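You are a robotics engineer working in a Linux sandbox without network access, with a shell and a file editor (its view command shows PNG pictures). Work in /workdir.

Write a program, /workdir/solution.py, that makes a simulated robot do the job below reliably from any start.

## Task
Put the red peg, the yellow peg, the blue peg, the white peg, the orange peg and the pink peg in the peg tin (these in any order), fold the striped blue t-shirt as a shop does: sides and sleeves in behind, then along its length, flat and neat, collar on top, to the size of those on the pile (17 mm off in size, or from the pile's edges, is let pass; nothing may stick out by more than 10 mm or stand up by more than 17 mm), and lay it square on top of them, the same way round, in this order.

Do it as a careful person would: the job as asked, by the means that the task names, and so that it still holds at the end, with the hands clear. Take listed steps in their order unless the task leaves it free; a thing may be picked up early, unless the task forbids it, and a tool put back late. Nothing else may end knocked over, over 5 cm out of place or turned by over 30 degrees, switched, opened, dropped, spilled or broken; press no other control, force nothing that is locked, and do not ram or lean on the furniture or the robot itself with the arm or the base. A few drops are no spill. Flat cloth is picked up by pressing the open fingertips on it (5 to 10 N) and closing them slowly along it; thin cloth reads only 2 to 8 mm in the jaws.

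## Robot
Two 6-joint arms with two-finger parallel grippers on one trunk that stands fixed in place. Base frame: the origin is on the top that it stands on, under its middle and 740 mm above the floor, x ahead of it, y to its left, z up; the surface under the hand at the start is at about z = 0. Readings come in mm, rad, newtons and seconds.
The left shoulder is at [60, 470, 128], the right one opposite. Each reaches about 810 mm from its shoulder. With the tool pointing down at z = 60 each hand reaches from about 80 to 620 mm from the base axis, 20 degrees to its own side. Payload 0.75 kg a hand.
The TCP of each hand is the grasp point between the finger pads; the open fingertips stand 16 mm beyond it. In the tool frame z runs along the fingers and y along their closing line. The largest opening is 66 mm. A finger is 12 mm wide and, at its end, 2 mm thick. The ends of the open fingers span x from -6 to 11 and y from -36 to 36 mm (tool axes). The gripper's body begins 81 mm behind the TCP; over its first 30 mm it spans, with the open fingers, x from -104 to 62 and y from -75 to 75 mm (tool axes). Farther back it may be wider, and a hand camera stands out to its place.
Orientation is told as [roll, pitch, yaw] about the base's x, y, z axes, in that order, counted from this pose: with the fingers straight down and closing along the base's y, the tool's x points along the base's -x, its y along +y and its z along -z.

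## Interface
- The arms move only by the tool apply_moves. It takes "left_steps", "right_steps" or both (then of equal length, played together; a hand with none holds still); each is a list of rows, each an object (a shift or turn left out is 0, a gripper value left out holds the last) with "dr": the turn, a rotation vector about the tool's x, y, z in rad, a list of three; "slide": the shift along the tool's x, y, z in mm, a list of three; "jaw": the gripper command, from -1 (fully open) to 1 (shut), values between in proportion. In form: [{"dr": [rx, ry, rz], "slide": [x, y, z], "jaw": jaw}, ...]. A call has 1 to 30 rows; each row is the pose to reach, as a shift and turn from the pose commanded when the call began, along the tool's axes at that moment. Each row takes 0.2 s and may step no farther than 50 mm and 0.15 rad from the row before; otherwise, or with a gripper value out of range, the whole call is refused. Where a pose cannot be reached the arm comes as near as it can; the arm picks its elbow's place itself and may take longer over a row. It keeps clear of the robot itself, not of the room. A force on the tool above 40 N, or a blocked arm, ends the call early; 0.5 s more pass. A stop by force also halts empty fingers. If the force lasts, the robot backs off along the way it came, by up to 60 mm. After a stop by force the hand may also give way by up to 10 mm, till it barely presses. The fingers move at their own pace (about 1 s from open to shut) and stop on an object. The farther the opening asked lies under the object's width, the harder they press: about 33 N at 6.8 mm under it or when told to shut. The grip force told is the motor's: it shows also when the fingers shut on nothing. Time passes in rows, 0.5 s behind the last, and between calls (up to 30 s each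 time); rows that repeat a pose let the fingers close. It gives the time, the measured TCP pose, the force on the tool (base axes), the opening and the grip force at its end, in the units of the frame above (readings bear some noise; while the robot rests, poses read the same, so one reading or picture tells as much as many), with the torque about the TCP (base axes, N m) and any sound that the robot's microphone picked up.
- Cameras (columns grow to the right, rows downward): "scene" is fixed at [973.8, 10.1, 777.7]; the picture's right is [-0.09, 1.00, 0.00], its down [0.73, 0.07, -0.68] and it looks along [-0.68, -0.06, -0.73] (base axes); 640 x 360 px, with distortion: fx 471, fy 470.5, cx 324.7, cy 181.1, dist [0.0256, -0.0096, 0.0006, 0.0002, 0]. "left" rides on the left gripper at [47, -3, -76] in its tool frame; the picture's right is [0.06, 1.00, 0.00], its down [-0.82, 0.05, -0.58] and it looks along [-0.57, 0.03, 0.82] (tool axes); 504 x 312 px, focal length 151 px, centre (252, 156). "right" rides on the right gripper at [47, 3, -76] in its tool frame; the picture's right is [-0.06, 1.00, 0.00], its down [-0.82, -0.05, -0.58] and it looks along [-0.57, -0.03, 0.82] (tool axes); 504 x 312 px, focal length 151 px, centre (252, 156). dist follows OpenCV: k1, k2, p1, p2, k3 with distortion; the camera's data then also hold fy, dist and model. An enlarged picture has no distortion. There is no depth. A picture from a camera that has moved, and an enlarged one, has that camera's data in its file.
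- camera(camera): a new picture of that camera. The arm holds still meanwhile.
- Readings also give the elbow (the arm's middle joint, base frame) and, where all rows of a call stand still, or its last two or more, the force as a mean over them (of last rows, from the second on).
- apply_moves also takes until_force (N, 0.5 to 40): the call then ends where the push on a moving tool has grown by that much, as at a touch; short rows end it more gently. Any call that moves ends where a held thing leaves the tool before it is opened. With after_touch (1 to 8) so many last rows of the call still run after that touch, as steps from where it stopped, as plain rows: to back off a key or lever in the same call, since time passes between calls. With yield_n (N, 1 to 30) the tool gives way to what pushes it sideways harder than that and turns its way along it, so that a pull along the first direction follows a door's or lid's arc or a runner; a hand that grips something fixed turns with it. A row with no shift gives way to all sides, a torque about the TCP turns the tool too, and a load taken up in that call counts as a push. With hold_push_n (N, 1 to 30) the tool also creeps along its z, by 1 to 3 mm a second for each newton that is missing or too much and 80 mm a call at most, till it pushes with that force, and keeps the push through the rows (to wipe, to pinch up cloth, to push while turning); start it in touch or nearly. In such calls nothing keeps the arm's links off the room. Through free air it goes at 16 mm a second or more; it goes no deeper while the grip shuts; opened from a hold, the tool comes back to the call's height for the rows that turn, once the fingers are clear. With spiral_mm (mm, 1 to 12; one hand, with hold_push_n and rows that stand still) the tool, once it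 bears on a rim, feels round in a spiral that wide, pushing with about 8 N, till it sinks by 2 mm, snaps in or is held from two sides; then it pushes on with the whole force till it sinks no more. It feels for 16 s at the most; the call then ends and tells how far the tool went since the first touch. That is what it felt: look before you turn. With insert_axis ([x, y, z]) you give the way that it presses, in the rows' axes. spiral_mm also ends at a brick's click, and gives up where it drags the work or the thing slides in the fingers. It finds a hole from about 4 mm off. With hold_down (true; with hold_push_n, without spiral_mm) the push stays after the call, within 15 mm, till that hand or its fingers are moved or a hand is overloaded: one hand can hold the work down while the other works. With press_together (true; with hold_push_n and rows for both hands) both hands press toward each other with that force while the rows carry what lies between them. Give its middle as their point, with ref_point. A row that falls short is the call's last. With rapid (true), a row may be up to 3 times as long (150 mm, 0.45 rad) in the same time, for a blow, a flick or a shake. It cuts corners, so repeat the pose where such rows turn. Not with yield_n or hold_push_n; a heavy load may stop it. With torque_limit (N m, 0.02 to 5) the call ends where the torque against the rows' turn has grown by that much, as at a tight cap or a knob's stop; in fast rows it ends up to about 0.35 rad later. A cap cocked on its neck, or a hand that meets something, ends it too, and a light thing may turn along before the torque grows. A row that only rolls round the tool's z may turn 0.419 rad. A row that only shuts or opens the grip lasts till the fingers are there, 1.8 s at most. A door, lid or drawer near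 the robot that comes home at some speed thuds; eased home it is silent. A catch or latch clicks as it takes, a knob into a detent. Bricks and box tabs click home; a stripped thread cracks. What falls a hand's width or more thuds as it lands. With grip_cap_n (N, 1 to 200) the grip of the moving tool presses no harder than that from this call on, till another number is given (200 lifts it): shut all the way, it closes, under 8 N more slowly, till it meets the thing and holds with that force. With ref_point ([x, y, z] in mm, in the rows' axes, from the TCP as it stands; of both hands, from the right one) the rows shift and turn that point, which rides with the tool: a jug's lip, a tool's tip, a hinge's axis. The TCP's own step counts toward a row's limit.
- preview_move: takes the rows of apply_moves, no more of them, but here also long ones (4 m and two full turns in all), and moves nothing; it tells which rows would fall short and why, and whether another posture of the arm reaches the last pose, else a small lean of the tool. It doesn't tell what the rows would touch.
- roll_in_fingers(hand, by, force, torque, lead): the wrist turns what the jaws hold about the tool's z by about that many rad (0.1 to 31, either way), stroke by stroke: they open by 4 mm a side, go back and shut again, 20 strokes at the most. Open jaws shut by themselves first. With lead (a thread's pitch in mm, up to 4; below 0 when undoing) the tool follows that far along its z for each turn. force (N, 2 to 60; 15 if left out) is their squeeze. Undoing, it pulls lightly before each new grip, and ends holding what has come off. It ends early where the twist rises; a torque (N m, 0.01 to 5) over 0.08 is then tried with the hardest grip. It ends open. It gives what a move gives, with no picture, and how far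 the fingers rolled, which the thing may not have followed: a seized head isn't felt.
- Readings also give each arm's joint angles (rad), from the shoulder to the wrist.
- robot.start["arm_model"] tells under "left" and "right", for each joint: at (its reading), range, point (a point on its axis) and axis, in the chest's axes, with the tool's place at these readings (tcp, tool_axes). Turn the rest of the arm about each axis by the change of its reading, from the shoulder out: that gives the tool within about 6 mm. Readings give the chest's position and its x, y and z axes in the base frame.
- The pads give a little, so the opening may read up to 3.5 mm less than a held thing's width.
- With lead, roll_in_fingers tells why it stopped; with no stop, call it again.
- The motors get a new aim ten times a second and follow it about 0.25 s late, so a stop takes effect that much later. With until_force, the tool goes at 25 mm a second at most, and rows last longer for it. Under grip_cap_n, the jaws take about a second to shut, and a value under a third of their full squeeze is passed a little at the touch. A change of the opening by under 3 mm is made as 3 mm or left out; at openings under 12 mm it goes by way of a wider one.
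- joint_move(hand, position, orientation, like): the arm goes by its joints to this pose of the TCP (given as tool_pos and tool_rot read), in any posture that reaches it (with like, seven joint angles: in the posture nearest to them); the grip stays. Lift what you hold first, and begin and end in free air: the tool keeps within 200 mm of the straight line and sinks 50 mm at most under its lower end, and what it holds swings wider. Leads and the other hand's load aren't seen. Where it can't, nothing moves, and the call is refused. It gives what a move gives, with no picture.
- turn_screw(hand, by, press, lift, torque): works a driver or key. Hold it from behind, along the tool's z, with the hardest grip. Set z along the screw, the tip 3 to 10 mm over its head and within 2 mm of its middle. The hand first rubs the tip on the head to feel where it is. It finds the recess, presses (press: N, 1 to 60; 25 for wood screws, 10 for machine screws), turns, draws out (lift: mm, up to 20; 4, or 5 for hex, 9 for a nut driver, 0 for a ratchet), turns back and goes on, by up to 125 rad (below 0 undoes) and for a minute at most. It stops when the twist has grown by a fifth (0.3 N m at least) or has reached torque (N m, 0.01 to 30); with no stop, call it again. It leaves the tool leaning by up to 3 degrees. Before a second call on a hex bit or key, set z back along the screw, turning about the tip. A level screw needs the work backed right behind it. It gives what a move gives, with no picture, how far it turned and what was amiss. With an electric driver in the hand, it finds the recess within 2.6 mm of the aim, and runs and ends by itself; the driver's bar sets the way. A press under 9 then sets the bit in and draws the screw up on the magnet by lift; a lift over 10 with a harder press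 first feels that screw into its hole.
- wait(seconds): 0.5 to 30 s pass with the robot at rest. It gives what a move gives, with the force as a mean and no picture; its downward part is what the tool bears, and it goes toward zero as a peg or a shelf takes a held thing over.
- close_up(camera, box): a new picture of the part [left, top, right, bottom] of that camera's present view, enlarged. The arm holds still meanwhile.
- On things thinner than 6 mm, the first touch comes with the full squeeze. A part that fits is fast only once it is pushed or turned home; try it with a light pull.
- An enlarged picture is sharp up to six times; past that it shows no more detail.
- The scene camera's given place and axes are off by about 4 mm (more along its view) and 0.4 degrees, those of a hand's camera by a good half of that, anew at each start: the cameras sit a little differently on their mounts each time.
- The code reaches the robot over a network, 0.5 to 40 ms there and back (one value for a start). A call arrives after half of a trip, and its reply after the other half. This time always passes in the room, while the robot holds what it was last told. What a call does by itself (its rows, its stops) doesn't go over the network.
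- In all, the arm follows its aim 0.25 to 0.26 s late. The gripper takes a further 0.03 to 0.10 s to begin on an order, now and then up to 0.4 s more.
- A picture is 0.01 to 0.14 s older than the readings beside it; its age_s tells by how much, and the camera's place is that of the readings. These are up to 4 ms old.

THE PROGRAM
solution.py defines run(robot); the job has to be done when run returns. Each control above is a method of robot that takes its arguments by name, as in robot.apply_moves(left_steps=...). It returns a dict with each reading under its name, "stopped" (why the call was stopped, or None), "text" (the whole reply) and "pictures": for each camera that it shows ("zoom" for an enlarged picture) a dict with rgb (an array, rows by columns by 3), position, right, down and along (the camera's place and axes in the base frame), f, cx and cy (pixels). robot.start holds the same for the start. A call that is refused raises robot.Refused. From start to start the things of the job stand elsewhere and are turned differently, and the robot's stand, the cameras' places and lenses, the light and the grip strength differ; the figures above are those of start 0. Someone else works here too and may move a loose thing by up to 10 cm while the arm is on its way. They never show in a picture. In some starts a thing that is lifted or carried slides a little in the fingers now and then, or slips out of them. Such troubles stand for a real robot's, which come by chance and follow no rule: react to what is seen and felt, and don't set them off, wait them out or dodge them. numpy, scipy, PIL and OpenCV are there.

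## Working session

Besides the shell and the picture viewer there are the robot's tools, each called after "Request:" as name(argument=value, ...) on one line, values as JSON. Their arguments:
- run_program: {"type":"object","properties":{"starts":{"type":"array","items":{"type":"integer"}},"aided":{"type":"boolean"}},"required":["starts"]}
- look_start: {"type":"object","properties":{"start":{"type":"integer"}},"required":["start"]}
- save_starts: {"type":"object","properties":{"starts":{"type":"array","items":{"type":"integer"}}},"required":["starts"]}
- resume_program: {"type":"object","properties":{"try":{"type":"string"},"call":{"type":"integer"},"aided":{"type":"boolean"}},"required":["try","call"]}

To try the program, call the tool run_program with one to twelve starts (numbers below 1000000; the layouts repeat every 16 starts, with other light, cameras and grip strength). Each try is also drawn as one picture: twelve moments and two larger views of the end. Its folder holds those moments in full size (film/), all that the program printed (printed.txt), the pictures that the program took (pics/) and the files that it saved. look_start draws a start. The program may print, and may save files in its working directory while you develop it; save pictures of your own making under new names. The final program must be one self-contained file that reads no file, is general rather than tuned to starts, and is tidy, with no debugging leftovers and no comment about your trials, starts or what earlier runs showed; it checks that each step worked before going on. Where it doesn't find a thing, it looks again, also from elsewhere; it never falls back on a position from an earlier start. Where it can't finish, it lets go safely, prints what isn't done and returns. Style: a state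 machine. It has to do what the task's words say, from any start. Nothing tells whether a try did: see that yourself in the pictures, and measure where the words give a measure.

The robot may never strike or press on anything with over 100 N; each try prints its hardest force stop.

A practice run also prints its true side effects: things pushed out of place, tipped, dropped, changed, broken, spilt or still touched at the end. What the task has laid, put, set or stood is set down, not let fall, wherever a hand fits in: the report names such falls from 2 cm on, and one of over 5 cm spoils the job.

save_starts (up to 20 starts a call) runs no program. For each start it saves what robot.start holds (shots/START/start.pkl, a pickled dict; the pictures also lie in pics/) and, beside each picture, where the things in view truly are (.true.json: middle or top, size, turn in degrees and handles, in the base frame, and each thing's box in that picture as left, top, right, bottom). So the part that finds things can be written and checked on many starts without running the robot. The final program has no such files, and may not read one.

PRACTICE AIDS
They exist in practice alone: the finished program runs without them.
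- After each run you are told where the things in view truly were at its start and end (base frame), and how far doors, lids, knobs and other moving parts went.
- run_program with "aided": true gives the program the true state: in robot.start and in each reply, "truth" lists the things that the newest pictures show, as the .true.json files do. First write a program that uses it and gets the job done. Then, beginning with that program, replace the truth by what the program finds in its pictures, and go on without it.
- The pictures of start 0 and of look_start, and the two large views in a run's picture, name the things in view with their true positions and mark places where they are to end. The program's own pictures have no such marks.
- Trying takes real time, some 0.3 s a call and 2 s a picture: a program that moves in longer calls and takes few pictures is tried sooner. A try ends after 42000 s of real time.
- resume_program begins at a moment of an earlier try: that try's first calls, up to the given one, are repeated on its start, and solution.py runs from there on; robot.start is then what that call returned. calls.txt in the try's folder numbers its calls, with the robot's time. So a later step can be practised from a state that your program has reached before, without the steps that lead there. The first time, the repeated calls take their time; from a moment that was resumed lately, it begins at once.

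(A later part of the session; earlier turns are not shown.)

View /workdir/dev/m.png

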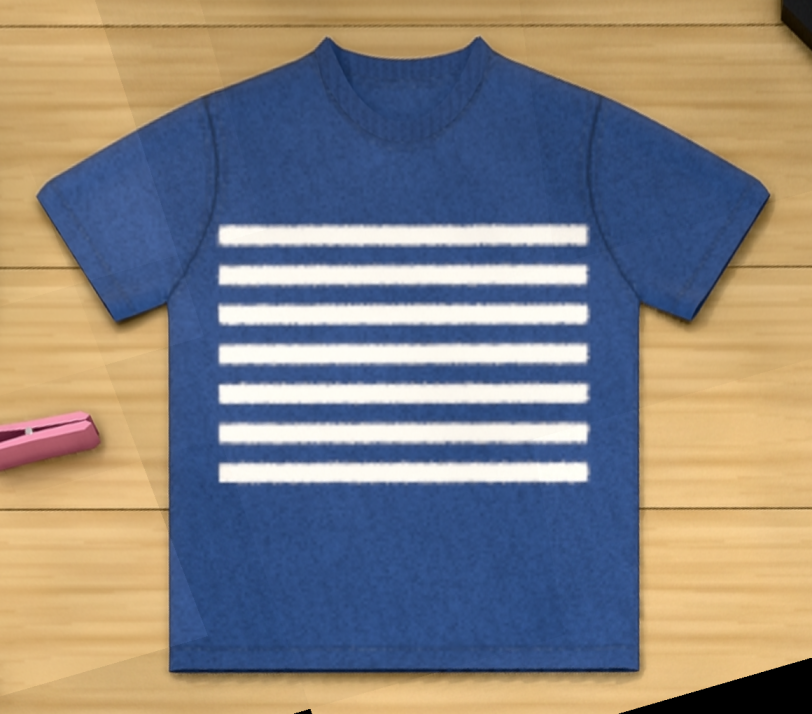

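```bash
mkdir -p /workdir/dev/parts; cd /workdir/dev; cat > parts/10_head.py <<'E'
"""Puts six pegs in their tin, folds a t-shirt and lays it on the pile."""
from collections import namedtuple

import cv2
import numpy as np
from scipy.spatial.transform import Rotation

# Lengths are in mm, in the base frame. A hand's pose is that of its fingertips.

UP = np.array([0.0, 0.0, 1.0])
FINGERS_DOWN = np.diag([-1.0, 1.0, -1.0])
SHOULDERS = {"left": np.array([60.0, 470.0, 128.0]), "right": np.array([60.0, -470.0, 128.0])}
UPPER_ARM, FOREARM, HAND, TIP = 305.9, 300.1, 216.0, 16.0
FULL_OPENING = 66.0

Pose = namedtuple("Pose", "p R")
Step = namedtuple("Step", "pose opening press", defaults=(None, 0.0))


class Trouble(Exception):
    """A step of the job did not work."""


def turn(vector):
    return Rotation.from_rotvec(vector).as_matrix()


def turn_between(a, b):
    return Rotation.from_matrix(b @ a.T).as_rotvec()


def heading(degrees):
    return np.array([np.cos(np.radians(degrees)), np.sin(np.radians(degrees)), 0.0])


def bearing(vector):
    return float(np.degrees(np.arctan2(vector[1], vector[0])))


def wrap(degrees, period=360.0):
    return (degrees + period / 2) % period - period / 2


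def at(point, z):
    return np.array([point[0], point[1], z], float)


def attitude(yaw, lean=0.0, toward=None):
    """Fingers down, turned by yaw, then leaning their tips toward a bearing (default: yaw)."""
    axis = np.cross(heading(yaw if toward is None else toward), UP)
    return turn(np.radians(lean) * axis) @ turn(np.radians(yaw) * UP) @ FINGERS_DOWN


def blend(a, b, t):
    return Pose(a.p + t * (b.p - a.p), turn(t * turn_between(a.R, b.R)) @ a.R)


class Frame:
    """A place and a bearing on the table."""

    def __init__(self, origin, yaw):
        self.origin, self.yaw = at(origin, 0.0), float(yaw)
        self.u, self.v = heading(yaw), heading(yaw + 90)

    def point(self, u, v, z=0.0):
        return self.origin + u * self.u + v * self.v + z * UP

    def local(self, points):
        d = np.asarray(points, float)[..., :2] - self.origin[:2]
        return np.stack([d @ self.u[:2], d @ self.v[:2]], -1)

    def moved(self, u=0.0, v=0.0, yaw=0.0):
        return Frame(self.point(u, v), self.yaw + yaw)
E
cat > parts/20_arm.py <<'E'


# ---------------------------------------------------------------- the arms

class Arm:
    """One arm's model: the errors of its readings, its sag and its friction."""

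    COMPLIANCE = np.array([9.2, 6.5, 8.6, 15.0, 18.0, 50.0]) * 1e-6     # rad per N mm
    FRICTION = np.array([4.0, 11.0, 10.0, 3.0, 3.0, 6.0]) * 1e-3        # rad of lag

    def __init__(self, side):
        self.side, self.shoulder = side, SHOULDERS[side]
        self.offsets, self.shift, self.mount = np.zeros(6), np.zeros(3), np.zeros(6)
        self.lag = np.zeros(6)
        self.trim = np.zeros(6)
        self.aim = self.goal = None
        self.opening = FULL_OPENING

    def skeleton(self, pose):
        """The six joint axes and a point on each, elbow up."""
        wrist = pose.p - HAND * pose.R[:, 2]
        span = wrist - self.shoulder
        length = min(np.linalg.norm(span), UPPER_ARM + FOREARM - 1.0)
        out = heading(bearing(span))
        rise = np.arctan2(span[2], span @ out) + np.arccos(
            (UPPER_ARM ** 2 + length ** 2 - FOREARM ** 2) / (2 * UPPER_ARM * length))
        elbow = self.shoulder + UPPER_ARM * (np.cos(rise) * out + np.sin(rise) * UP)
        across, along = np.cross(UP, out), (wrist - elbow) / np.linalg.norm(wrist - elbow)
        pitch = np.cross(along, pose.R[:, 2])
        pitch /= max(np.linalg.norm(pitch), 1e-6)
        return (np.array([UP, across, across, along, pitch, pose.R[:, 2]]),
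                np.array([self.shoulder, self.shoulder, elbow, wrist, wrist, wrist]))

    def jacobian(self, pose, point=None):
        axes, pivots = self.skeleton(pose)
        return np.hstack([np.cross(axes, (pose.p if point is None else point) - pivots), axes]).T

    def bent(self, pose, angles):
        """The pose after each joint has turned by a further small angle."""
        p, R = pose
        for axis, pivot, angle in list(zip(*self.skeleton(pose), angles))[::-1]:
            step = turn(axis * angle)
            p, R = pivot + step @ (p - pivot), step @ R
        return Pose(p, R)

    def stretch(self, pose):
        return np.linalg.norm(pose.p - HAND * pose.R[:, 2] - self.shoulder)

    def truly(self, read):
        p, R = self.bent(read, self.offsets)
        return Pose(p + self.shift, R)

    def as_read(self, true):
        read = true
        for _ in range(3):
            p, R = self.truly(read)
            read = Pose(read.p + true.p - p, true.R @ R.T @ read.R)
        return read

    def sag(self, pose):
        axes, pivots = self.skeleton(pose)
        lever = lambda joint, arm: -axes[joint] @ np.cross(arm, UP)
        upper, fore, hand = pivots[2] - pivots[1], pivots[3] - pivots[2], 100 * pose.R[:, 2]
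        return 1e-6 * np.array([
            0.0,
            2000 + 42.4 * lever(1, upper) + 23.7 * lever(1, fore) + 45 * lever(1, hand),
            4500 + 7.0 * lever(2, fore) + 62 * lever(2, hand),
            180 * lever(3, hand), 90 * lever(4, hand), 0.0])

    def advance(self, step):
        """The pose to command so that the fingertips come to this step's pose and press."""
        read = self.as_read(step.pose)
        jacobian = self.jacobian(read)
        way = np.r_[step.pose.p - self.goal.p, turn_between(self.goal.R, step.pose.R)]
        rates = np.linalg.solve(jacobian.T @ jacobian + 1e-3 * np.eye(6), jacobian.T @ way)
        self.lag = np.clip(self.lag + rates / 0.006, -1.0, 1.0)
        self.goal = step.pose
        load = self.COMPLIANCE * (jacobian[:3].T @ (-step.press * UP))
        p, R = self.bent(read, self.FRICTION * self.lag - self.sag(read) + load)
        return Pose(p + self.trim[:3], turn(self.trim[3:]) @ R)


class Rig:
    """Moves the hands through true poses and takes their pictures."""

    def __init__(self, robot):
        self.robot, self.reply = robot, robot.start
        self.arms = {side: Arm(side) for side in SHOULDERS}
        for side in self.arms:
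            self.resync(side)

    def read(self, side):
        R = Rotation.from_euler("xyz", self.reply[side + "_tool_rot"]).as_matrix() @ FINGERS_DOWN
        return Pose(np.array(self.reply[side + "_tool_pos"], float) + TIP * R[:, 2], R)

    def pose(self, side):
        return self.arms[side].truly(self.read(side))

    def goal(self, side):
        return self.arms[side].goal

    def width(self, side):
        return float(self.reply[side + "_gripper_width"])

    def resync(self, side):
        """Works the commanded pose out of the readings, where it is not known."""
        arm, read = self.arms[side], self.read(side)
        axes, pivots = arm.skeleton(read)
        torques = np.cross(axes, pivots[3] - pivots) @ np.array(self.reply[side + "_contact_force"])
        arm.aim = arm.bent(read, -arm.sag(read) - arm.COMPLIANCE * torques)
        arm.goal = arm.truly(read)

    def jump(self, side, pose):
        """Goes by the joints to a pose in free air; the commanded pose is then known exactly."""
        arm = self.arms[side]
        arm.trim[:] = 0.0
        aim = arm.advance(Step(pose))
        angles = Rotation.from_matrix(aim.R @ FINGERS_DOWN).as_euler("xyz")
        self.reply = self.robot.joint_move(
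            hand=side, position=(aim.p - TIP * aim.R[:, 2]).tolist(), orientation=angles.tolist(),
            like=[0.0, 0.0, 0.0, 1.5, 0.0, 1.4, 0.0])
        arm.aim = aim
        if self.reply["stopped"]:
            self.resync(side)
            raise Trouble(f"the {side} arm was stopped: {self.reply['stopped']}")

    def play(self, paths, **options):
        """Plays one list of steps for each hand, all of one length, a step to a row."""
        count = len(next(iter(paths.values())))
        for first in range(0, count, 30):
            rows = {}
            for side, steps in paths.items():
                arm = self.arms[side]
                origin, axes = arm.aim.p - TIP * arm.aim.R[:, 2], arm.aim.R
                rows[side + "_steps"] = []
                for step in steps[first:first + 30]:
                    arm.aim = arm.advance(step)
                    row = {"slide": (axes.T @ (arm.aim.p - TIP * arm.aim.R[:, 2] - origin)).tolist(),
                           "dr": Rotation.from_matrix(axes.T @ arm.aim.R).as_rotvec().tolist()}
                    if step.opening is not None:
                        arm.opening = step.opening
                        row["jaw"] = float(np.clip(1 - 2 * step.opening / FULL_OPENING, -1, 1))
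                    rows[side + "_steps"].append(row)
            self.reply = self.robot.apply_moves(**rows, **options)
            if self.reply["stopped"]:
                for side in paths:
                    self.resync(side)
                raise Trouble(f"a move was stopped: {self.reply['stopped']}")

    def line(self, routes, pace=30.0):
        """Steps along straight legs between each hand's waypoints, the hands keeping time."""
        last = {side: self.goal(side) for side in routes}
        paths = {side: [] for side in routes}
        for leg in zip(*routes.values()):
            ends = {side: end if isinstance(end, Step) else Step(end) for side, end in zip(routes, leg)}
            count = max(max(np.linalg.norm(end.pose.p - last[side].p) / pace,
                            np.linalg.norm(turn_between(last[side].R, end.pose.R)) / 0.11)
                        for side, end in ends.items())
            count = max(1, int(np.ceil(count)))
            for side, end in ends.items():
                paths[side] += [end._replace(pose=blend(last[side], end.pose, (i + 1) / count))
                                for i in range(count)]
                last[side] = end.pose
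        return paths

    def go(self, routes, pace=30.0, **options):
        self.play(self.line(routes, pace), **options)

    def picture(self, camera, box=None):
        """A new picture, or an enlarged part of one, from where the camera truly is."""
        if box is None:
            view = View(self.robot.camera(camera=camera)["pictures"][camera])
        else:
            view = View(self.robot.close_up(camera=camera, box=[int(b) for b in box])["pictures"]["zoom"])
        return view

    def corrected(self, side, view):
        arm, read = self.arms[side], self.read(side)
        true = arm.truly(read)
        back = true.R @ read.R.T
        position = true.p + back @ (view.position - read.p) + true.R @ arm.mount[:3]
        return view.placed(position, turn(true.R @ arm.mount[3:]) @ back @ view.axes)

    def look(self, side):
        self.reply = self.robot.wait(seconds=0.5)
        return self.corrected(side, self.picture(side))
E
cat > parts/30_view.py <<'E'


# ---------------------------------------------------------------- pictures

class View:
    """A picture and its camera."""

    def __init__(self, picture):
        self.picture = picture
        self.rgb = np.ascontiguousarray(picture["rgb"])
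        self.position = np.array(picture["position"], float)
        self.axes = np.stack([picture["right"], picture["down"], picture["along"]], 1).astype(float)
        self.focal = np.array([picture["f"], picture.get("fy", picture["f"])], float)
        self.centre = np.array([picture["cx"], picture["cy"]], float) - 0.5
        self.dist = picture.get("dist")

    def placed(self, position, axes):
        view = View(self.picture)
        view.position, view.axes = position, axes
        return view

    def project(self, points):
        local = (np.asarray(points, float) - self.position) @ self.axes
        depth = np.maximum(local[..., 2], 1e-3)
        x, y = np.clip(local[..., 0] / depth, -3, 3), np.clip(local[..., 1] / depth, -3, 3)
        if self.dist is not None:
            k1, k2, p1, p2, k3 = self.dist[:5]
            r2 = np.minimum(x * x + y * y, 2.0)
            gain = 1 + r2 * (k1 + r2 * (k2 + r2 * k3))
            x, y = (x * gain + 2 * p1 * x * y + p2 * (r2 + 2 * x * x),
                    y * gain + 2 * p2 * x * y + p1 * (r2 + 2 * y * y))
        pixels = np.stack([x, y], -1) * self.focal + self.centre
        return np.where(local[..., 2:] > 5, pixels, -99.0)

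    def sample(self, image, points, free=None):
        """An image's values at these points in space, and where they are seen."""
        pixels = self.project(points).astype(np.float32)
        free = np.ones(image.shape[:2], np.float32) if free is None else free
        warp = lambda source: cv2.remap(source, pixels[..., 0], pixels[..., 1], cv2.INTER_LINEAR)
        return warp(image), warp(free) > 0.99


def past_fingers():
    """The part of a hand's picture that the open fingers leave free."""
    free = np.ones((312, 504), np.float32)
    finger = np.array([[206, 116], [207, 145], [160, 312], [0, 312], [0, 147], [70, 140], [130, 139]])
    cv2.fillPoly(free, [finger], 0.0)
    cv2.fillPoly(free, [np.c_[504 - finger[:, 0], finger[:, 1]]], 0.0)
    return cv2.erode(free, np.ones((7, 7), np.uint8))


PAST_FINGERS = past_fingers()


def blue_and_wood(rgb):
    """How far each pixel is blue cloth, and how far wood; white is neither."""
    rgb = rgb.astype(np.float32)
    chroma = (rgb[..., 2] - rgb[..., 0]) / (rgb.sum(2) + 30)
    return np.dstack([np.clip((chroma - 0.02) / 0.14, 0, 1), np.clip((-chroma - 0.05) / 0.05, 0, 1)])


class Sheet:
    """A grid of points on a level plane: rows go along a frame's u, columns along its v."""

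    def __init__(self, frame, u_range, v_range, step, z):
        self.frame, self.step, self.corner = frame, step, np.array([u_range[0], v_range[0]], float)
        self.u, self.v = np.meshgrid(np.arange(*u_range, step), np.arange(*v_range, step), indexing="ij")
        self.points = frame.origin + self.u[..., None] * frame.u + self.v[..., None] * frame.v + z * UP

    def draw(self, outline):
        """The share of each cell that a polygon, given in the frame, covers."""
        fine = np.zeros((4 * self.u.shape[0], 4 * self.u.shape[1]), np.uint8)
        cells = ((np.asarray(outline, float) - self.corner) / self.step * 4 + 1.5)[:, ::-1]
        cv2.fillPoly(fine, [np.round(cells * 16).astype(np.int32)], 255, shift=4)
        return cv2.resize(fine, self.u.shape[::-1], interpolation=cv2.INTER_AREA).astype(np.float32) / 255


def register(view, free, sheet, pattern, usable):
    """The camera pose from which a picture fits a pattern on the table, and how sure that is."""
    image, start = blue_and_wood(view.rgb), view
    for blur in (24, 24, 18, 18, 12, 12, 12, 6, 6, 6, 3, 3, 3, 2, 2, 2):
        seen, known = view.sample(image, sheet.points, free)
        rays = sheet.points - view.position
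        distance = np.linalg.norm(rays, axis=2)
        steepness = -rays[..., 2] / distance
        known = (known & usable & (steepness > 0.3)).astype(np.float32)
        smooth = lambda a: cv2.GaussianBlur(a, (0, 0), blur / sheet.step)
        cover = smooth(known)[..., None] + 1e-6
        a, b = smooth(seen * known[..., None]) / cover, smooth(pattern * known[..., None]) / cover
        du, dv = np.gradient((a + b) / (2 * sheet.step), axis=(0, 1))
        used = (known > 0) & (cover[..., 0] > 0.7) & ((du ** 2 + dv ** 2).sum(2) > 1e-6)
        if used.sum() < 300:
            return None
        ray = rays[used]
        slope = du[used][..., None] * sheet.frame.u + dv[used][..., None] * sheet.frame.v
        slope[..., 2] = -np.einsum("nck,nk->nc", slope, ray) / ray[:, 2:]
        jacobian = np.concatenate([slope, np.cross(ray[:, None], slope)], 2).reshape(-1, 6)
        misfit = (a - b)[used]
        weight = (steepness[used] * 250 / np.maximum(distance[used], 200))[:, None] ** 2
        weight = (weight / (1 + (misfit / 0.25) ** 2)).ravel()
        information = jacobian.T @ (jacobian * weight[:, None])
        prior = np.diag([15.0 ** -2] * 3 + [0.08 ** -2] * 3) * 0.04 * (blur / sheet.step) ** 2
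        moved = np.r_[view.position - start.position, turn_between(start.axes, view.axes)]
        change = np.linalg.solve(information + prior, jacobian.T @ (misfit.ravel() * weight) - prior @ moved)
        view = view.placed(view.position + change[:3], turn(change[3:]) @ view.axes)
    return view, information, float(np.sqrt(np.mean(misfit ** 2)))
E
cat > parts/40_shirt.py <<'E'


# ---------------------------------------------------------------- the open shirt

# The shirt's frame: the origin is in the middle of the hem, u runs from the collar to the hem.
HALF_OUTLINE = np.array([[0, 166.5], [-260, 167.5], [-261.5, 170], [-249, 204], [-337, 259], [-341, 259.5],
                         [-346, 255], [-403, 157], [-436, 71], [-441, 64], [-450, 54.5], [-441, 39],
                         [-436.5, 20], [-435, 0]])
OUTLINE = np.vstack([HALF_OUTLINE, HALF_OUTLINE[-2::-1] * [1, -1]])
STRIPES, STRIPE_WIDTH, STRIPE_REACH = -141.5 - 28.1 * np.arange(7), 14.7, 131.5
CLOTH_TOP = 2.5


def shirt_pattern(frame, step=2.0):
    """A sheet round the open shirt, what blue_and_wood gives on it, and the part worth comparing."""
    sheet = Sheet(frame, (-490, 40), (-300, 300), step, CLOTH_TOP)
    cloth = sheet.draw(OUTLINE)
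    half = np.array([[-1, -1], [-1, 1], [1, 1], [1, -1]]) * [STRIPE_WIDTH / 2, STRIPE_REACH]
    white = sum(sheet.draw(half + [u, 0]) for u in STRIPES)
    near = cv2.dilate(cloth, np.ones((int(50 / step),) * 2, np.uint8)) > 0.5
    return sheet, np.dstack([cloth - white, 1 - cloth]), near


def find_open_shirt(view, free=None):
    """The frame of the open shirt in a picture and how well it fits (0 to 1), by trying all turns."""
    table = Sheet(Frame((0, 0), 0), (-200, 1000), (-700, 1000), 5.0, CLOTH_TOP)
    image, known = view.sample(blue_and_wood(view.rgb), table.points, free)
    image = (image[..., 0] - image[..., 1]) * known

    def match(yaw):
        sheet = Sheet(Frame((0, 0), 0), (-360, 360), (-360, 360), table.step, 0)
        spin = turn(np.radians(yaw) * UP)[:2, :2].T
        cloth = sheet.draw((OUTLINE + [225, 0]) @ spin)
        half = np.array([[-1, -1], [-1, 1], [1, 1], [1, -1]]) * [STRIPE_WIDTH / 2, STRIPE_REACH]
        white = sum(sheet.draw((half + [u + 225, 0]) @ spin) for u in STRIPES)
        rim = cv2.dilate(cloth, np.ones((13, 13), np.uint8)) - cloth
        mask = cloth - 1.5 * white - rim
        _, score, _, (column, row) = cv2.minMaxLoc(cv2.matchTemplate(image, mask, cv2.TM_CCORR))
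        middle = table.corner - sheet.corner + table.step * np.array([row, column])
        return score / (cloth - white + rim).sum(), yaw, tuple(middle)

    yaw = max(match(yaw) for yaw in np.arange(-180.0, 180.0, 6.0))[1]
    score, yaw, middle = max(match(yaw + d) for d in np.arange(-4.0, 4.1, 1.0))
    return Frame(middle, yaw).moved(225), score


def frame_seen_from(frame, view, fitted):
    """Where a frame lies if a camera stands as in view, given that it fits the frame from fitted."""
    points = []
    for point in (frame.point(-225 + u, v, CLOTH_TOP) for u in (-150, 150) for v in (-120, 120)):
        ray = view.axes @ fitted.axes.T @ (point - fitted.position)
        points.append(view.position + ray * (CLOTH_TOP - view.position[2]) / ray[2])
    along = points[2] + points[3] - points[0] - points[1]
    across = points[1] + points[3] - points[0] - points[2]
    return Frame(np.mean(points, 0), bearing(along + np.cross(across, UP))).moved(225)


Sighting = namedtuple("Sighting", "side read told fitted information")


def calibrate(rig, sightings, shirt):
    """Fits both arms' errors and the shirt's place to the sightings; gives the shirt and the misfits."""
    spread = np.r_[np.tile(np.r_[np.radians([1.2, 0.6, 0.9, 3.0, 1.6, 1.6]), [2.5] * 3,
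                                 [2.0] * 3, np.radians([0.3] * 3)], 2), 7.0, 7.0, np.radians(0.6)]
    floor = np.diag([0.7 ** 2] * 3 + [np.radians(0.12) ** 2] * 3)
    middle, x = shirt.point(-225, 0), np.zeros(len(spread))
    for _ in range(5):
        normal, gradient, misfits = np.diag(spread ** -2), -x / spread ** 2, []
        spin = turn(x[32] * UP)
        for s in sightings:
            arm, block = rig.arms[s.side], 15 * list(rig.arms).index(s.side)
            position = middle + spin @ (s.fitted.position - middle) + at(x[30:], 0)
            expected = arm.camera(s.read, s.told)
            error = np.r_[position - expected.position, turn_between(expected.axes, spin @ s.fitted.axes)]
            jacobian = np.zeros((6, len(x)))
            jacobian[:, block:block + 6] = arm.jacobian(s.read, s.told.position)
            jacobian[:3, block + 6:block + 9] = np.eye(3)
            jacobian[:3, block + 9:block + 12] = jacobian[3:, block + 12:block + 15] = s.read.R
            jacobian[:2, 30:32] = -np.eye(2)
            jacobian[:, 32] = -np.r_[np.cross(UP, position - middle), UP]
            weight = np.linalg.inv(floor + 4.0 * np.linalg.inv(s.information))
            misfits.append(float(error @ weight @ error))
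            weight /= 1 + misfits[-1] / 60
            normal += jacobian.T @ weight @ jacobian
            gradient += jacobian.T @ weight @ error
        x += np.linalg.solve(normal, gradient)
        for arm, values in zip(rig.arms.values(), (x[:15].copy(), x[15:30].copy())):
            arm.offsets, arm.shift, arm.mount = values[:6], values[6:9], values[9:]
    return Frame(middle[:2] + x[30:32], shirt.yaw + np.degrees(x[32])).moved(225), misfits
E
python3 - <<'E'
import re
p='parts/20_arm.py';s=open(p).read()
old=s[s.index('    def corrected(self'):s.index('    def look(self')]
s=s.replace(old,'')
s=s.replace('return self.corrected(side, self.picture(side))','return self.arms[side].camera(self.read(side), self.picture(side))')
s=s.replace('''    def sag(self, pose):''','''    def camera(self, read, view):
        """A view of this hand's camera, put where the camera truly is."""
        true = self.truly(read)
        back = true.R @ read.R.T
        position = true.p + back @ (view.position - read.p) + true.R @ self.mount[:3]
        return view.placed(position, turn(true.R @ self.mount[3:]) @ back @ view.axes)

    def sag(self, pose):''')
open(p,'w').write(s)
E
cat > build.py <<'E'
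import glob,sys
src=''.join(open(f).read() for f in sorted(glob.glob('/workdir/dev/parts/*.py')))
open('/workdir/dev/core.py','w').write(src)
if len(sys.argv)>1:
    extra=''.join('\n\n'+open('/workdir/dev/'+f).read() for f in sys.argv[1:] if f!='final')
    open('/workdir/solution.py','w').write(src+extra)
E
python3 build.py; cat > cal3.py <<'E'
import pickle,time,json
from core import *
np.set_printoptions(precision=1,suppress=True,linewidth=200)
class Fake: pass
for i in range(16):
    d=pickle.load(open(f'/workdir/shots/{i}/start.pkl','rb')); v=View(d['pictures']['scene']); t=time.time()
    f,sc=find_open_shirt(v); r=register(v,None,*shirt_pattern(f)); g=frame_seen_from(f,v,r[0])
    tr=[t for t in json.load(open(f'/workdir/shots/{i}/pics/000_scene.true.json'))['things'] if 'striped' in t['name']][0]
    c=np.array(tr['own_corners']); print(i,'%.2f %.2f'%(sc,r[2]),(g.origin-(c[0]+c[1])/2)[:2],'%.1f'%(g.yaw-bearing(c[1]-c[0])+90),'%.1fs'%(time.time()-t))
for st in (12,28,7,15):
    D=pickle.load(open(f'/workdir/runs/006_start{st}/data.pkl','rb'))
    v=View(D['scene']); f,sc=find_open_shirt(v); f=frame_seen_from(f,v,register(v,None,*shirt_pattern(f))[0])
    rb=Fake(); rb.start=D['start']; rig=Rig(rb); S=[]; pat=shirt_pattern(f);res=[]
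    for h,p,R,r,pic in D['views']:
        rig.reply=r; v=View(pic); q=register(v,PAST_FINGERS,*pat)
        if q is None: continue
        S.append(Sighting(h,rig.read(h),v,q[0],q[1])); res.append(q[2])
    g,m=calibrate(rig,S,f)
    tr=[t for t in D['start']['truth'] if 'striped' in t['name']][0]; c=np.array(tr['own_corners'])
    print(st,'scene',(f.origin-(c[0]+c[1])/2)[:2],'cal',(g.origin-(c[0]+c[1])/2)[:2],'%.2f'%g.yaw); print(np.array(m).round()); print(np.array(res)*100)
    for a in rig.arms.values(): print('  ',np.degrees(a.offsets),a.shift,a.mount[:3],np.degrees(a.mount[3:]))
E
python3 cal3.py
```

```text
0 0.94 0.09 [-10.6  -6.8] -0.1 1.8s
1 0.84 0.08 [-5.4  3.9] -0.4 2.0s
2 0.92 0.13 [-4.8  0.7] 0.2 2.2s
3 0.87 0.13 [12.6 -6.3] 0.4 1.7s
4 0.84 0.23 [-1.9  9.7] 0.2 1.5s
5 0.75 0.14 [1.1 6. ] -0.2 1.0s
6 0.73 0.33 [-8.6 -2.3] 0.4 1.8s
7 0.91 0.10 [-2.9  3.5] 0.4 1.3s
8 0.90 0.12 [-8.7  8.9] 0.0 2.0s
9 0.86 0.22 [0.9 1.1] -0.1 2.0s
10 0.86 0.20 [ 4.1 -1.9] 0.0 1.1s
11 0.86 0.11 [-7.4  1.4] 0.2 1.1s
12 0.92 0.11 [-2.4 -0.6] 0.3 1.3s
13 0.75 0.08 [ 1.9 -4.5] -0.5 2.1s
14 0.86 0.18 [2.  3.3] 0.0 1.8s
15 0.90 0.16 [-5.6  4.5] -0.2 1.1s
12 scene [-2.4 -0.6] cal [ 0.4 10.6] 0.82
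[0. 3. 1. 1. 2. 1. 0. 1. 1. 1. 2. 1. 3. 2. 1. 1. 2. 1. 4. 9. 1. 2. 4. 2. 3. 2. 3. 1. 4. 1. 2. 2.]
[13.4  8.6 13.7 12.1 12.   7.1 11.8  8.3  7.7  8.4  6.7  8.8 10.1 13.7  7.4  8.2  7.2 13.6 13.  11.9 14.6 14.7 20.   9.4 10.4 11.6 15.3 16.5 13.6 11.6 10.5 15.1]
   [-0.2  0.1  0.1  3.6  2.2 -1.9] [ 0.7  0.5 -2.9] [ 1.3 -0.5  1.3] [-0.2 -0.2 -0.1]
   [-0.8 -0.  -0.1  4.7 -1.8 -2.1] [-1.  -1.6 -1.3] [0.4 0.6 2.9] [ 0.1  0.1 -0.1]
28 scene [-10.4  -9.3] cal [0.8 9.4] 0.56
[1. 4. 2. 1. 2. 0. 1. 1. 1. 1. 3. 1. 3. 2. 1. 0. 3. 1. 2. 9. 1. 2. 2. 2. 2. 1. 1. 0. 2. 1. 2. 2.]
[12.9  7.8 14.  11.4 12.2  6.9 11.9  8.4  7.7  8.1  6.4  9.2 10.3 15.   7.7  7.8  9.3 21.2 18.2 18.3 16.7 22.9 26.9 13.3 13.  15.9 21.7 22.8 16.3 15.5 15.4 16.9]
   [-0.4  0.1 -0.   3.5  2.3 -1.7] [ 0.6  1.4 -1.6] [ 3.3 -0.7 -1.6] [ 0.  -0.1 -0. ]
   [-0.9 -0.  -0.2  4.8 -1.7 -2.2] [-2.  -3.2 -1.1] [-0.5 -0.5 -0.5] [ 0.  -0.1 -0.1]
7 scene [-2.9  3.5] cal [0.6 0. ] -0.03
[1. 0. 1. 4. 2. 2. 6. 4. 1. 1. 2. 1. 3. 3. 2. 2. 2. 0. 1. 1. 1. 0. 1. 0. 1. 2. 0. 0. 1. 0. 1. 1.]
[10.9 12.9  9.  23.8 13.5 10.7 26.1 21.8 10.2 12.1 10.2 13.4 18.3  8.3  9.  11.1 14.2 13.4  5.9 20.9 10.4 12.9 14.2  7.4  9.3 15.7 13.8 18.3 11.4  7.5 14.4 10.4]
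   [ 0.5 -0.6  0.4 -2.5 -0.6 -0. ] [-0.7  2.7 -0. ] [-1.2  2.2 -0. ] [ 0.1 -0.1 -0. ]
   [-0.6 -0.4  0.1  2.   0.4  1.1] [ 0.3 -2.4 -2.2] [ 0.  -0.5  1.8] [-0.1 -0.1  0. ]
15 scene [-5.7  4.5] cal [ 1.9 -0.8] -0.25
[ 4.  1.  0.  1. 63.  1.  1.  2.  4.  1.  0.  1.  1.  1.  2.  1.  1.  2.  1.  3.  1.  2.  1.  3.  2.  2.  2.  4.  1.  1.  4.  4.]
[10.2  7.4 11.5  7.8 19.4 12.2  9.6 22.3 20.6  7.3  7.3 10.8  9.7 11.9 14.6 11.  19.3 11.7 27.8 20.3 14.1 20.2 26.3 17.5 13.9 16.  19.  19.8 16.3  9.5 25.7 19.3]
   [-0.8 -0.2  0.3  1.1 -1.2 -1.3] [-0.8  0.3 -1.4] [-0.2 -1.9  3.5] [-0.  0. -0.]
   [ 0.9 -0.3 -0.2 -2.2 -0.2 -2. ] [-0.2  0.4 -2.4] [ 2.6  0.7 -2.3] [-0.3  0.2 -0.1]
```

```bash
cd /workdir/dev; mkdir -p cache; cat > parts/50_survey.py <<'E'


# ---------------------------------------------------------------- finding the bearings

PARKED = {"left": Pose(np.array([300.0, 560.0, 230.0]), attitude(0)),
          "right": Pose(np.array([300.0, -500.0, 230.0]), attitude(0))}
MOST_STRETCH = 575.0


def within_reach(arm, point, yaw, toward=None, lean=0.0, most=60.0):
    """The pose at a point that leans as little as the arm allows, or None."""
    toward = bearing(point - arm.shoulder) if toward is None else toward
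    for angle in np.arange(lean, most + 0.1, 1.0):
        pose = Pose(np.asarray(point, float), attitude(yaw, angle, toward))
        axes, _ = arm.skeleton(pose)
        if arm.stretch(pose) <= MOST_STRETCH and axes[3] @ axes[5] > -0.5:
            return pose
    return None


def sight_shirt(rig, side, shirt):
    """Takes pictures of the open shirt from several poses of one hand and registers them."""
    arm, pattern, sightings = rig.arms[side], shirt_pattern(shirt), []
    near = 40.0 if side == "left" else -80.0
    for u, v, z, spin, lean in ((-240, near, 200, 0, 0), (-290, near, 150, 75, 0), (-180, near, 130, 30, 25),
                                (-160, near, 170, -40, 0), (-250, near, 130, -90, 0), (-300, near, 110, -30, 20)):
        target = shirt.point(u, v)
        toward = bearing(target - arm.shoulder)
        for angle in np.arange(lean, 50.0, 3.0):
            R = attitude(toward + spin, angle, toward)
            gaze = R @ [-0.2, 0.0, 1.0]
            pose = Pose(target + gaze * z / gaze[2], R)
            if arm.stretch(pose) < MOST_STRETCH:
                break
        try:
            rig.jump(side, pose)
        except rig.robot.Refused:
            continue
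        told = rig.picture(side)
        fit = register(told, PAST_FINGERS, *pattern)
        if fit is not None and fit[2] < 0.3:
            sightings.append(Sighting(side, rig.read(side), told, fit[0], fit[1]))
    return sightings
E
cat > harness.py <<'E'
import os,pickle,time,re,sys
sys.path.insert(0,'/workdir/dev')
from core import *
np.set_printoptions(precision=1,suppress=True,linewidth=200)
T0=time.time()
def number(): return int(re.search(r'start(\d+)',os.getcwd()).group(1))
def log(*a):
    with open('log.txt','a') as f: print(*a,file=f)
def state(rig,tag,sides=('left','right')):
    for s in sides:
        p=rig.pose(s);g=rig.goal(s)
        log(f"{tag} t={rig.reply['clock']} rt={time.time()-T0:.0f} {s[0]} p={p.p} e={p.p-g.p} er={np.degrees(turn_between(g.R,p.R))} F={np.array(rig.reply[s+'_contact_force'])} w={rig.width(s)}")
def snap(rig,c=(340,100,60),half=380,tag=''):
    v=View(rig.cam); uv=v.project(np.array(c,float)); d=(np.array(c)-v.position)@v.axes[:,2]
    w=min(half*v.focal[0]/d,320);h=w*9/16
    u=np.clip(uv[0],w,640-w); vv=np.clip(uv[1],h,360-h)
    r=rig.robot.close_up(camera='scene',box=[int(u-w),int(vv-h),int(u+w),int(vv+h)])
    truth(r,tag)
def truth(r,tag=''):
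    for t in r.get('truth') or []:
        if 'striped' in t['name']: log('  T',tag,'top',t['top_z'],'open',t['lies_open'],'own',np.array(t['own_corners']).astype(int).tolist(),'neck',t['neck'],{k:v for k,v in t.items() if k not in('name','box','centre','top_z','lies_open','own_corners','neck','corners')} or '')
def setup(robot):
    rig=Rig(robot); rig.cam=robot.start['pictures']['scene']; fn=f'/workdir/dev/cache/{number()}.pkl'
    for s in rig.arms: rig.jump(s,PARKED[s])
    if os.path.exists(fn):
        (o,y),vals=pickle.load(open(fn,'rb')); shirt=Frame(o,y)
        for a,v in zip(rig.arms.values(),vals): a.offsets,a.shift,a.mount=v
    else:
        v=rig.picture('scene'); f,sc=find_open_shirt(v); f=frame_seen_from(f,v,register(v,None,*shirt_pattern(f))[0]); S=[]
        for s in rig.arms:
            S+=sight_shirt(rig,s,f); rig.jump(s,PARKED[s])
        shirt,m=calibrate(rig,S,f); log('cal',len(S),np.array(m),shirt.origin,shirt.yaw)
        pickle.dump(((shirt.origin,shirt.yaw),[(a.offsets,a.shift,a.mount) for a in rig.arms.values()]),open(fn,'wb'))
    for a in rig.arms.values(): log('  ',np.degrees(a.offsets),a.shift,a.mount[:3])
    for s in rig.arms: rig.arms[s].goal=rig.pose(s)
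    return rig,shirt
def keep(rig,name,extra=None):
    pickle.dump((rig.arms,rig.cam,extra),open(name+'.pkl','wb')); log('keep',name,'t',rig.reply['clock'])
def restore(robot,fn):
    rig=Rig(robot); rig.arms,rig.cam,extra=pickle.load(open(fn,'rb')); return rig,extra
def raised(pose,dz): return Pose(pose.p+dz*UP,pose.R)
def pinch(rig,poses,opening=66,press=7,rows=8,shot=False):
    for s,p in poses.items(): rig.jump(s,raised(p,70))
    rig.go({s:[Step(raised(p,12),opening),Step(raised(p,12),opening)] for s,p in poses.items()},pace=20); state(rig,'over',poses)
    for s,p in poses.items():
        e=p.p+12*UP-rig.pose(s).p; rig.arms[s].trim[:2]+=0.8*e[:2]
    rig.play({s:[Step(raised(p,5)),Step(p),Step(p,None,press/2),Step(p,None,press),Step(p,None,press)] for s,p in poses.items()}); state(rig,'press',poses)
    if shot:
        for s in poses: rig.picture(s)
    rig.play({s:[Step(p,o,press) for o in np.linspace(opening,0,rows+1)[1:]] for s,p in poses.items()}); state(rig,'shut',poses)
    if shot:
        for s in poses: rig.picture(s)
def release(rig,sides,opening=66,dz=80):
    rig.play({s:[Step(rig.goal(s),o) for o in (opening/3,2*opening/3,opening)] for s in sides})
    rig.go({s:[raised(rig.goal(s),dz)] for s in sides},pace=20)
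def park(rig):
    for s in rig.arms: rig.jump(s,PARKED[s])
E
python3 build.py; cat > ../solution.py <<'E'
import sys; sys.path.insert(0,'/workdir/dev')
from harness import *
def fold_under(rig,shirt,sg,opening=66,extra=0):
    L,R=rig.arms['left'],rig.arms['right']; v=sg*95
    def poses(dv,z):
        a=shirt.point(-405,v-sg*dv,z); b=shirt.point(-18,v-sg*dv,z)
        return {'right':within_reach(R,a,shirt.yaw),'left':within_reach(L,b,shirt.yaw,shirt.yaw,lean=25)}
    P=poses(0,3)
    if sg>0: P['right']=within_reach(R,P['right'].p,bearing(P['right'].p-R.shoulder)-25,bearing(P['right'].p-R.shoulder)-25)
    pinch(rig,P,opening,shot=True); snap(rig)
    def path(*w): 
        Q=[poses(*a) for a in w]; return {s:[q[s] for q in Q] for s in P}
    rig.go(path((10,25),(60,80)),pace=20); snap(rig)
    rig.go(path((110,150),(130,165)),pace=20); state(rig,'top'); snap(rig)
    rig.go(path((125,135),(65,75)),pace=20); snap(rig)
    rig.go(path((0-extra,14)),pace=20); state(rig,'laid'); snap(rig)
    release(rig,P); park(rig); snap(rig)
def flip(rig,shirt):
    L,R=rig.arms['left'],rig.arms['right']; y=shirt.origin[1]
    def poses(x,z):
        return {'left':within_reach(L,np.array([x,y+120,z]),-90,-90),'right':within_reach(R,np.array([x,y-120,z]),90,90)}
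    def path(*w): 
        Q=[poses(*a) for a in w]; return {s:[q[s] for q in Q] for s in Q[0]}
    x0=shirt.point(-392,0)[0]
    pinch(rig,poses(x0,3),50,shot=True); snap(rig)
    rig.go(path((x0,100),(x0,250)),pace=30); snap(rig,half=500)
    rig.go(path((160,400)),pace=30); state(rig,'top'); snap(rig,(300,100,200),half=500)
    rig.go(path((190,350),(350,200)),pace=30); snap(rig,half=500)
    rig.go(path((470,80),(550,15)),pace=30); state(rig,'laid'); snap(rig)
    release(rig,rig.arms); park(rig); snap(rig)
def tests(rig,shirt):
    for u,v,yaw,op,pr in ((-70,60,0,66,7),(-70,60,0,66,12),(-80,150,0,50,7)):
        p=Pose(shirt.point(u,v,3),attitude(yaw,15)); pinch(rig,{'left':p},op,pr,shot=True)
        rig.go({'left':[raised(p,60)]},pace=20); snap(rig,p.p,200)
        rig.go({'left':[raised(p,10)]},pace=20); release(rig,['left']); snap(rig,p.p,200)
def run(robot):
    rig,shirt=setup(robot); n=number()
    if n==12:
        fold_under(rig,shirt,-1); fold_under(rig,shirt,1)
    if n==28: flip(rig,shirt)
    if n==7: tests(rig,shirt)
E
```

```text
(no output)
```

Request:
run_program(starts=[12,28,7], aided=true)

```text
start 12: the program crashed; ended at 51 s after 40 calls; force stops 0; side effects: wl tee is still touched; picture: runs/007_start12/film.png
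truly, at the start (base frame, mm): peg middle [578.0, -381.0, 8.0], turned 97.0 degrees; tin top [244.0, -294.0, 4.0], turned 93.0 degrees; peg middle [569.0, -241.0, 8.0], turned -92.0 degrees; peg middle [377.0, -272.0, 8.0], turned 120.0 degrees; peg middle [512.0, -274.0, 8.0], turned 120.0 degrees; peg middle [462.0, -386.0, 8.0], turned -113.0 degrees; peg middle [406.0, -155.0, 8.0], turned 101.0 degrees; striped blue t-shirt middle [334.0, 100.0, 2.0], its own corners (two of the hem, then the upper outer ends) [[565.0, -67.0, 2.0], [566.0, 266.0, 2.0], [219.0, 352.0, 3.0], [219.0, -152.0, 3.0]], the middle of its top edge [131.0, 100.0, 2.0], 100% lying open; folded cream t-shirt middle [354.0, 540.0, 31.0], turned 106.0 degrees; peg tin middle [244.0, -294.0, 25.0], turned 93.0 degrees; folded red t-shirt middle [345.0, 529.0, 10.0], turned 104.0 degrees
truly, at the end (base frame, mm): peg middle [578.0, -381.0, 8.0], turned 97.0 degrees; tin top [244.0, -294.0, 4.0], turned 93.0 degrees; peg middle [569.0, -241.0, 8.0], turned -92.0 degrees; peg middle [377.0, -272.0, 8.0], turned 120.0 degrees; peg middle [512.0, -274.0, 8.0], turned 120.0 degrees; peg middle [462.0, -386.0, 8.0], turned -113.0 degrees; peg middle [406.0, -155.0, 8.0], turned 101.0 degrees; striped blue t-shirt middle [335.0, 86.0, 4.0], its own corners (two of the hem, then the upper outer ends) [[567.0, -33.0, 3.0], [568.0, 236.0, 2.0], [221.0, 324.0, 2.0], [212.0, -122.0, 3.0]], the middle of its top edge [133.0, 71.0, 2.0], 90% lying open; peg tin middle [244.0, -294.0, 25.0], turned 93.0 degrees
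Traceback (most recent call last):
  File "solution.py", line 39, in run
    fold_under(rig,shirt,-1); fold_under(rig,shirt,1)
    ~~~~~~~~~~^^^^^^^^^^^^^^
  File "solution.py", line 13, in fold_under
    rig.go(path((10,25),(60,80)),pace=20); snap(rig)
    ~~~~~~^^^^^^^^^^^^^^^^^^^^^^^^^^^^^^^
  File "/workdir/dev/core.py", line 247, in go
    self.play(self.line(routes, pace), **options)
    ~~~~~~~~~^^^^^^^^^^^^^^^^^^^^^^^^^^^^^^^^^^^^
  File "/workdir/dev/core.py", line 224, in play
    self.reply = self.robot.apply_moves(**rows, **options)
                 ~~~~~~~~~~~~~~~~~~~~~~^^^^^^^^^^^^^^^^^^^
Refused: row 1 steps farther than a row can; nothing moved

start 28: the program crashed; ended at 37 s after 31 calls; force stops 0; side effects: none; picture: runs/007_start28/film.png
truly, at the start (base frame, mm): peg middle [578.0, -381.0, 8.0], turned 97.0 degrees; tin top [244.0, -294.0, 4.0], turned 93.0 degrees; peg middle [569.0, -241.0, 8.0], turned -92.0 degrees; peg middle [377.0, -272.0, 8.0], turned 120.0 degrees; peg middle [512.0, -274.0, 8.0], turned 120.0 degrees; peg middle [462.0, -386.0, 8.0], turned -113.0 degrees; peg middle [406.0, -155.0, 8.0], turned 101.0 degrees; striped blue t-shirt middle [334.0, 100.0, 2.0], its own corners (two of the hem, then the upper outer ends) [[565.0, -67.0, 2.0], [566.0, 266.0, 2.0], [219.0, 352.0, 3.0], [219.0, -152.0, 3.0]], the middle of its top edge [131.0, 100.0, 2.0], 100% lying open; folded cream t-shirt middle [354.0, 540.0, 31.0], turned 106.0 degrees; folded red t-shirt middle [345.0, 529.0, 10.0], turned 104.0 degrees; peg tin middle [244.0, -294.0, 25.0], turned 93.0 degrees
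truly, at the end (base frame, mm): peg middle [578.0, -381.0, 8.0], turned 97.0 degrees; tin top [244.0, -294.0, 4.0], turned 93.0 degrees; peg middle [569.0, -241.0, 8.0], turned -92.0 degrees; peg middle [377.0, -272.0, 8.0], turned 120.0 degrees; peg middle [512.0, -274.0, 8.0], turned 120.0 degrees; peg middle [462.0, -386.0, 8.0], turned -113.0 degrees; peg middle [406.0, -155.0, 8.0], turned 101.0 degrees; striped blue t-shirt middle [334.0, 100.0, 2.0], its own corners (two of the hem, then the upper outer ends) [[565.0, -67.0, 2.0], [566.0, 266.0, 2.0], [219.0, 352.0, 3.0], [219.0, -152.0, 3.0]], the middle of its top edge [131.0, 100.0, 2.0], 100% lying open; peg tin middle [244.0, -294.0, 25.0], turned 93.0 degrees; folded red t-shirt middle [345.0, 529.0, 10.0], turned 104.0 degrees; folded cream t-shirt middle [354.0, 540.0, 31.0], turned 106.0 degrees
Traceback (most recent call last):
  File "solution.py", line 40, in run
    if n==28: flip(rig,shirt)
              ~~~~^^^^^^^^^^^
  File "solution.py", line 25, in flip
    pinch(rig,poses(x0,3),50,shot=True); snap(rig)
    ~~~~~^^^^^^^^^^^^^^^^^^^^^^^^^^^^^^
  File "/workdir/dev/harness.py", line 43, in pinch
    for s,p in poses.items(): rig.jump(s,raised(p,70))
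                              ~~~~~~~~^^^^^^^^^^^^^^^^
  File "/workdir/dev/core.py", line 199, in jump
    self.reply = self.robot.joint_move(
                 ~~~~~~~~~~~~~~~~~~~~~^
Refused: it found no way there; nothing moved

start 7: the program crashed; ended at 47 s after 36 calls; force stops 0; side effects: wl tee is still touched; picture: runs/007_start7/film.png
truly, at the start (base frame, mm): peg middle [627.0, -329.0, 8.0], turned 77.0 degrees; tin top [334.0, -294.0, 4.0], turned 100.0 degrees; peg middle [604.0, -167.0, 8.0], turned -83.0 degrees; peg middle [576.0, -376.0, 8.0], turned 84.0 degrees; peg middle [456.0, -167.0, 8.0], turned 93.0 degrees; peg middle [525.0, -332.0, 8.0], turned 97.0 degrees; peg middle [512.0, -174.0, 8.0], turned 109.0 degrees; striped blue t-shirt middle [384.0, 100.0, 2.0], its own corners (two of the hem, then the upper outer ends) [[615.0, -67.0, 2.0], [616.0, 266.0, 2.0], [269.0, 352.0, 3.0], [269.0, -152.0, 3.0]], the middle of its top edge [181.0, 100.0, 2.0], 100% lying open; peg tin middle [334.0, -294.0, 25.0], turned 100.0 degrees
truly, at the end (base frame, mm): peg middle [627.0, -329.0, 8.0], turned 77.0 degrees; tin top [334.0, -294.0, 4.0], turned 100.0 degrees; peg middle [604.0, -167.0, 8.0], turned -83.0 degrees; peg middle [576.0, -376.0, 8.0], turned 84.0 degrees; peg middle [456.0, -167.0, 8.0], turned 93.0 degrees; peg middle [525.0, -332.0, 8.0], turned 97.0 degrees; peg middle [512.0, -174.0, 8.0], turned 109.0 degrees; striped blue t-shirt middle [392.0, 106.0, 3.0], its own corners (two of the hem, then the upper outer ends) [[630.0, -30.0, 2.0], [613.0, 236.0, 4.0], [283.0, 350.0, 3.0], [292.0, -144.0, 3.0]], the middle of its top edge [187.0, 101.0, 2.0], 96% lying open; peg tin middle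 [334.0, -294.0, 25.0], turned 100.0 degrees; folded red t-shirt middle [469.0, 463.0, 10.0], turned 95.0 degrees; folded cream t-shirt middle [480.0, 472.0, 31.0], turned 97.0 degrees
Traceback (most recent call last):
  File "solution.py", line 41, in run
    if n==7: tests(rig,shirt)
             ~~~~~^^^^^^^^^^^
  File "solution.py", line 34, in tests
    rig.go({'left':[raised(p,60)]},pace=20); snap(rig,p.p,200)
    ~~~~~~^^^^^^^^^^^^^^^^^^^^^^^^^^^^^^^^^
  File "/workdir/dev/core.py", line 247, in go
    self.play(self.line(routes, pace), **options)
    ~~~~~~~~~^^^^^^^^^^^^^^^^^^^^^^^^^^^^^^^^^^^^
  File "/workdir/dev/core.py", line 224, in play
    self.reply = self.robot.apply_moves(**rows, **options)
                 ~~~~~~~~~~~~~~~~~~~~~~^^^^^^^^^^^^^^^^^^^
Refused: row 1 steps farther than a row can; nothing moved
```

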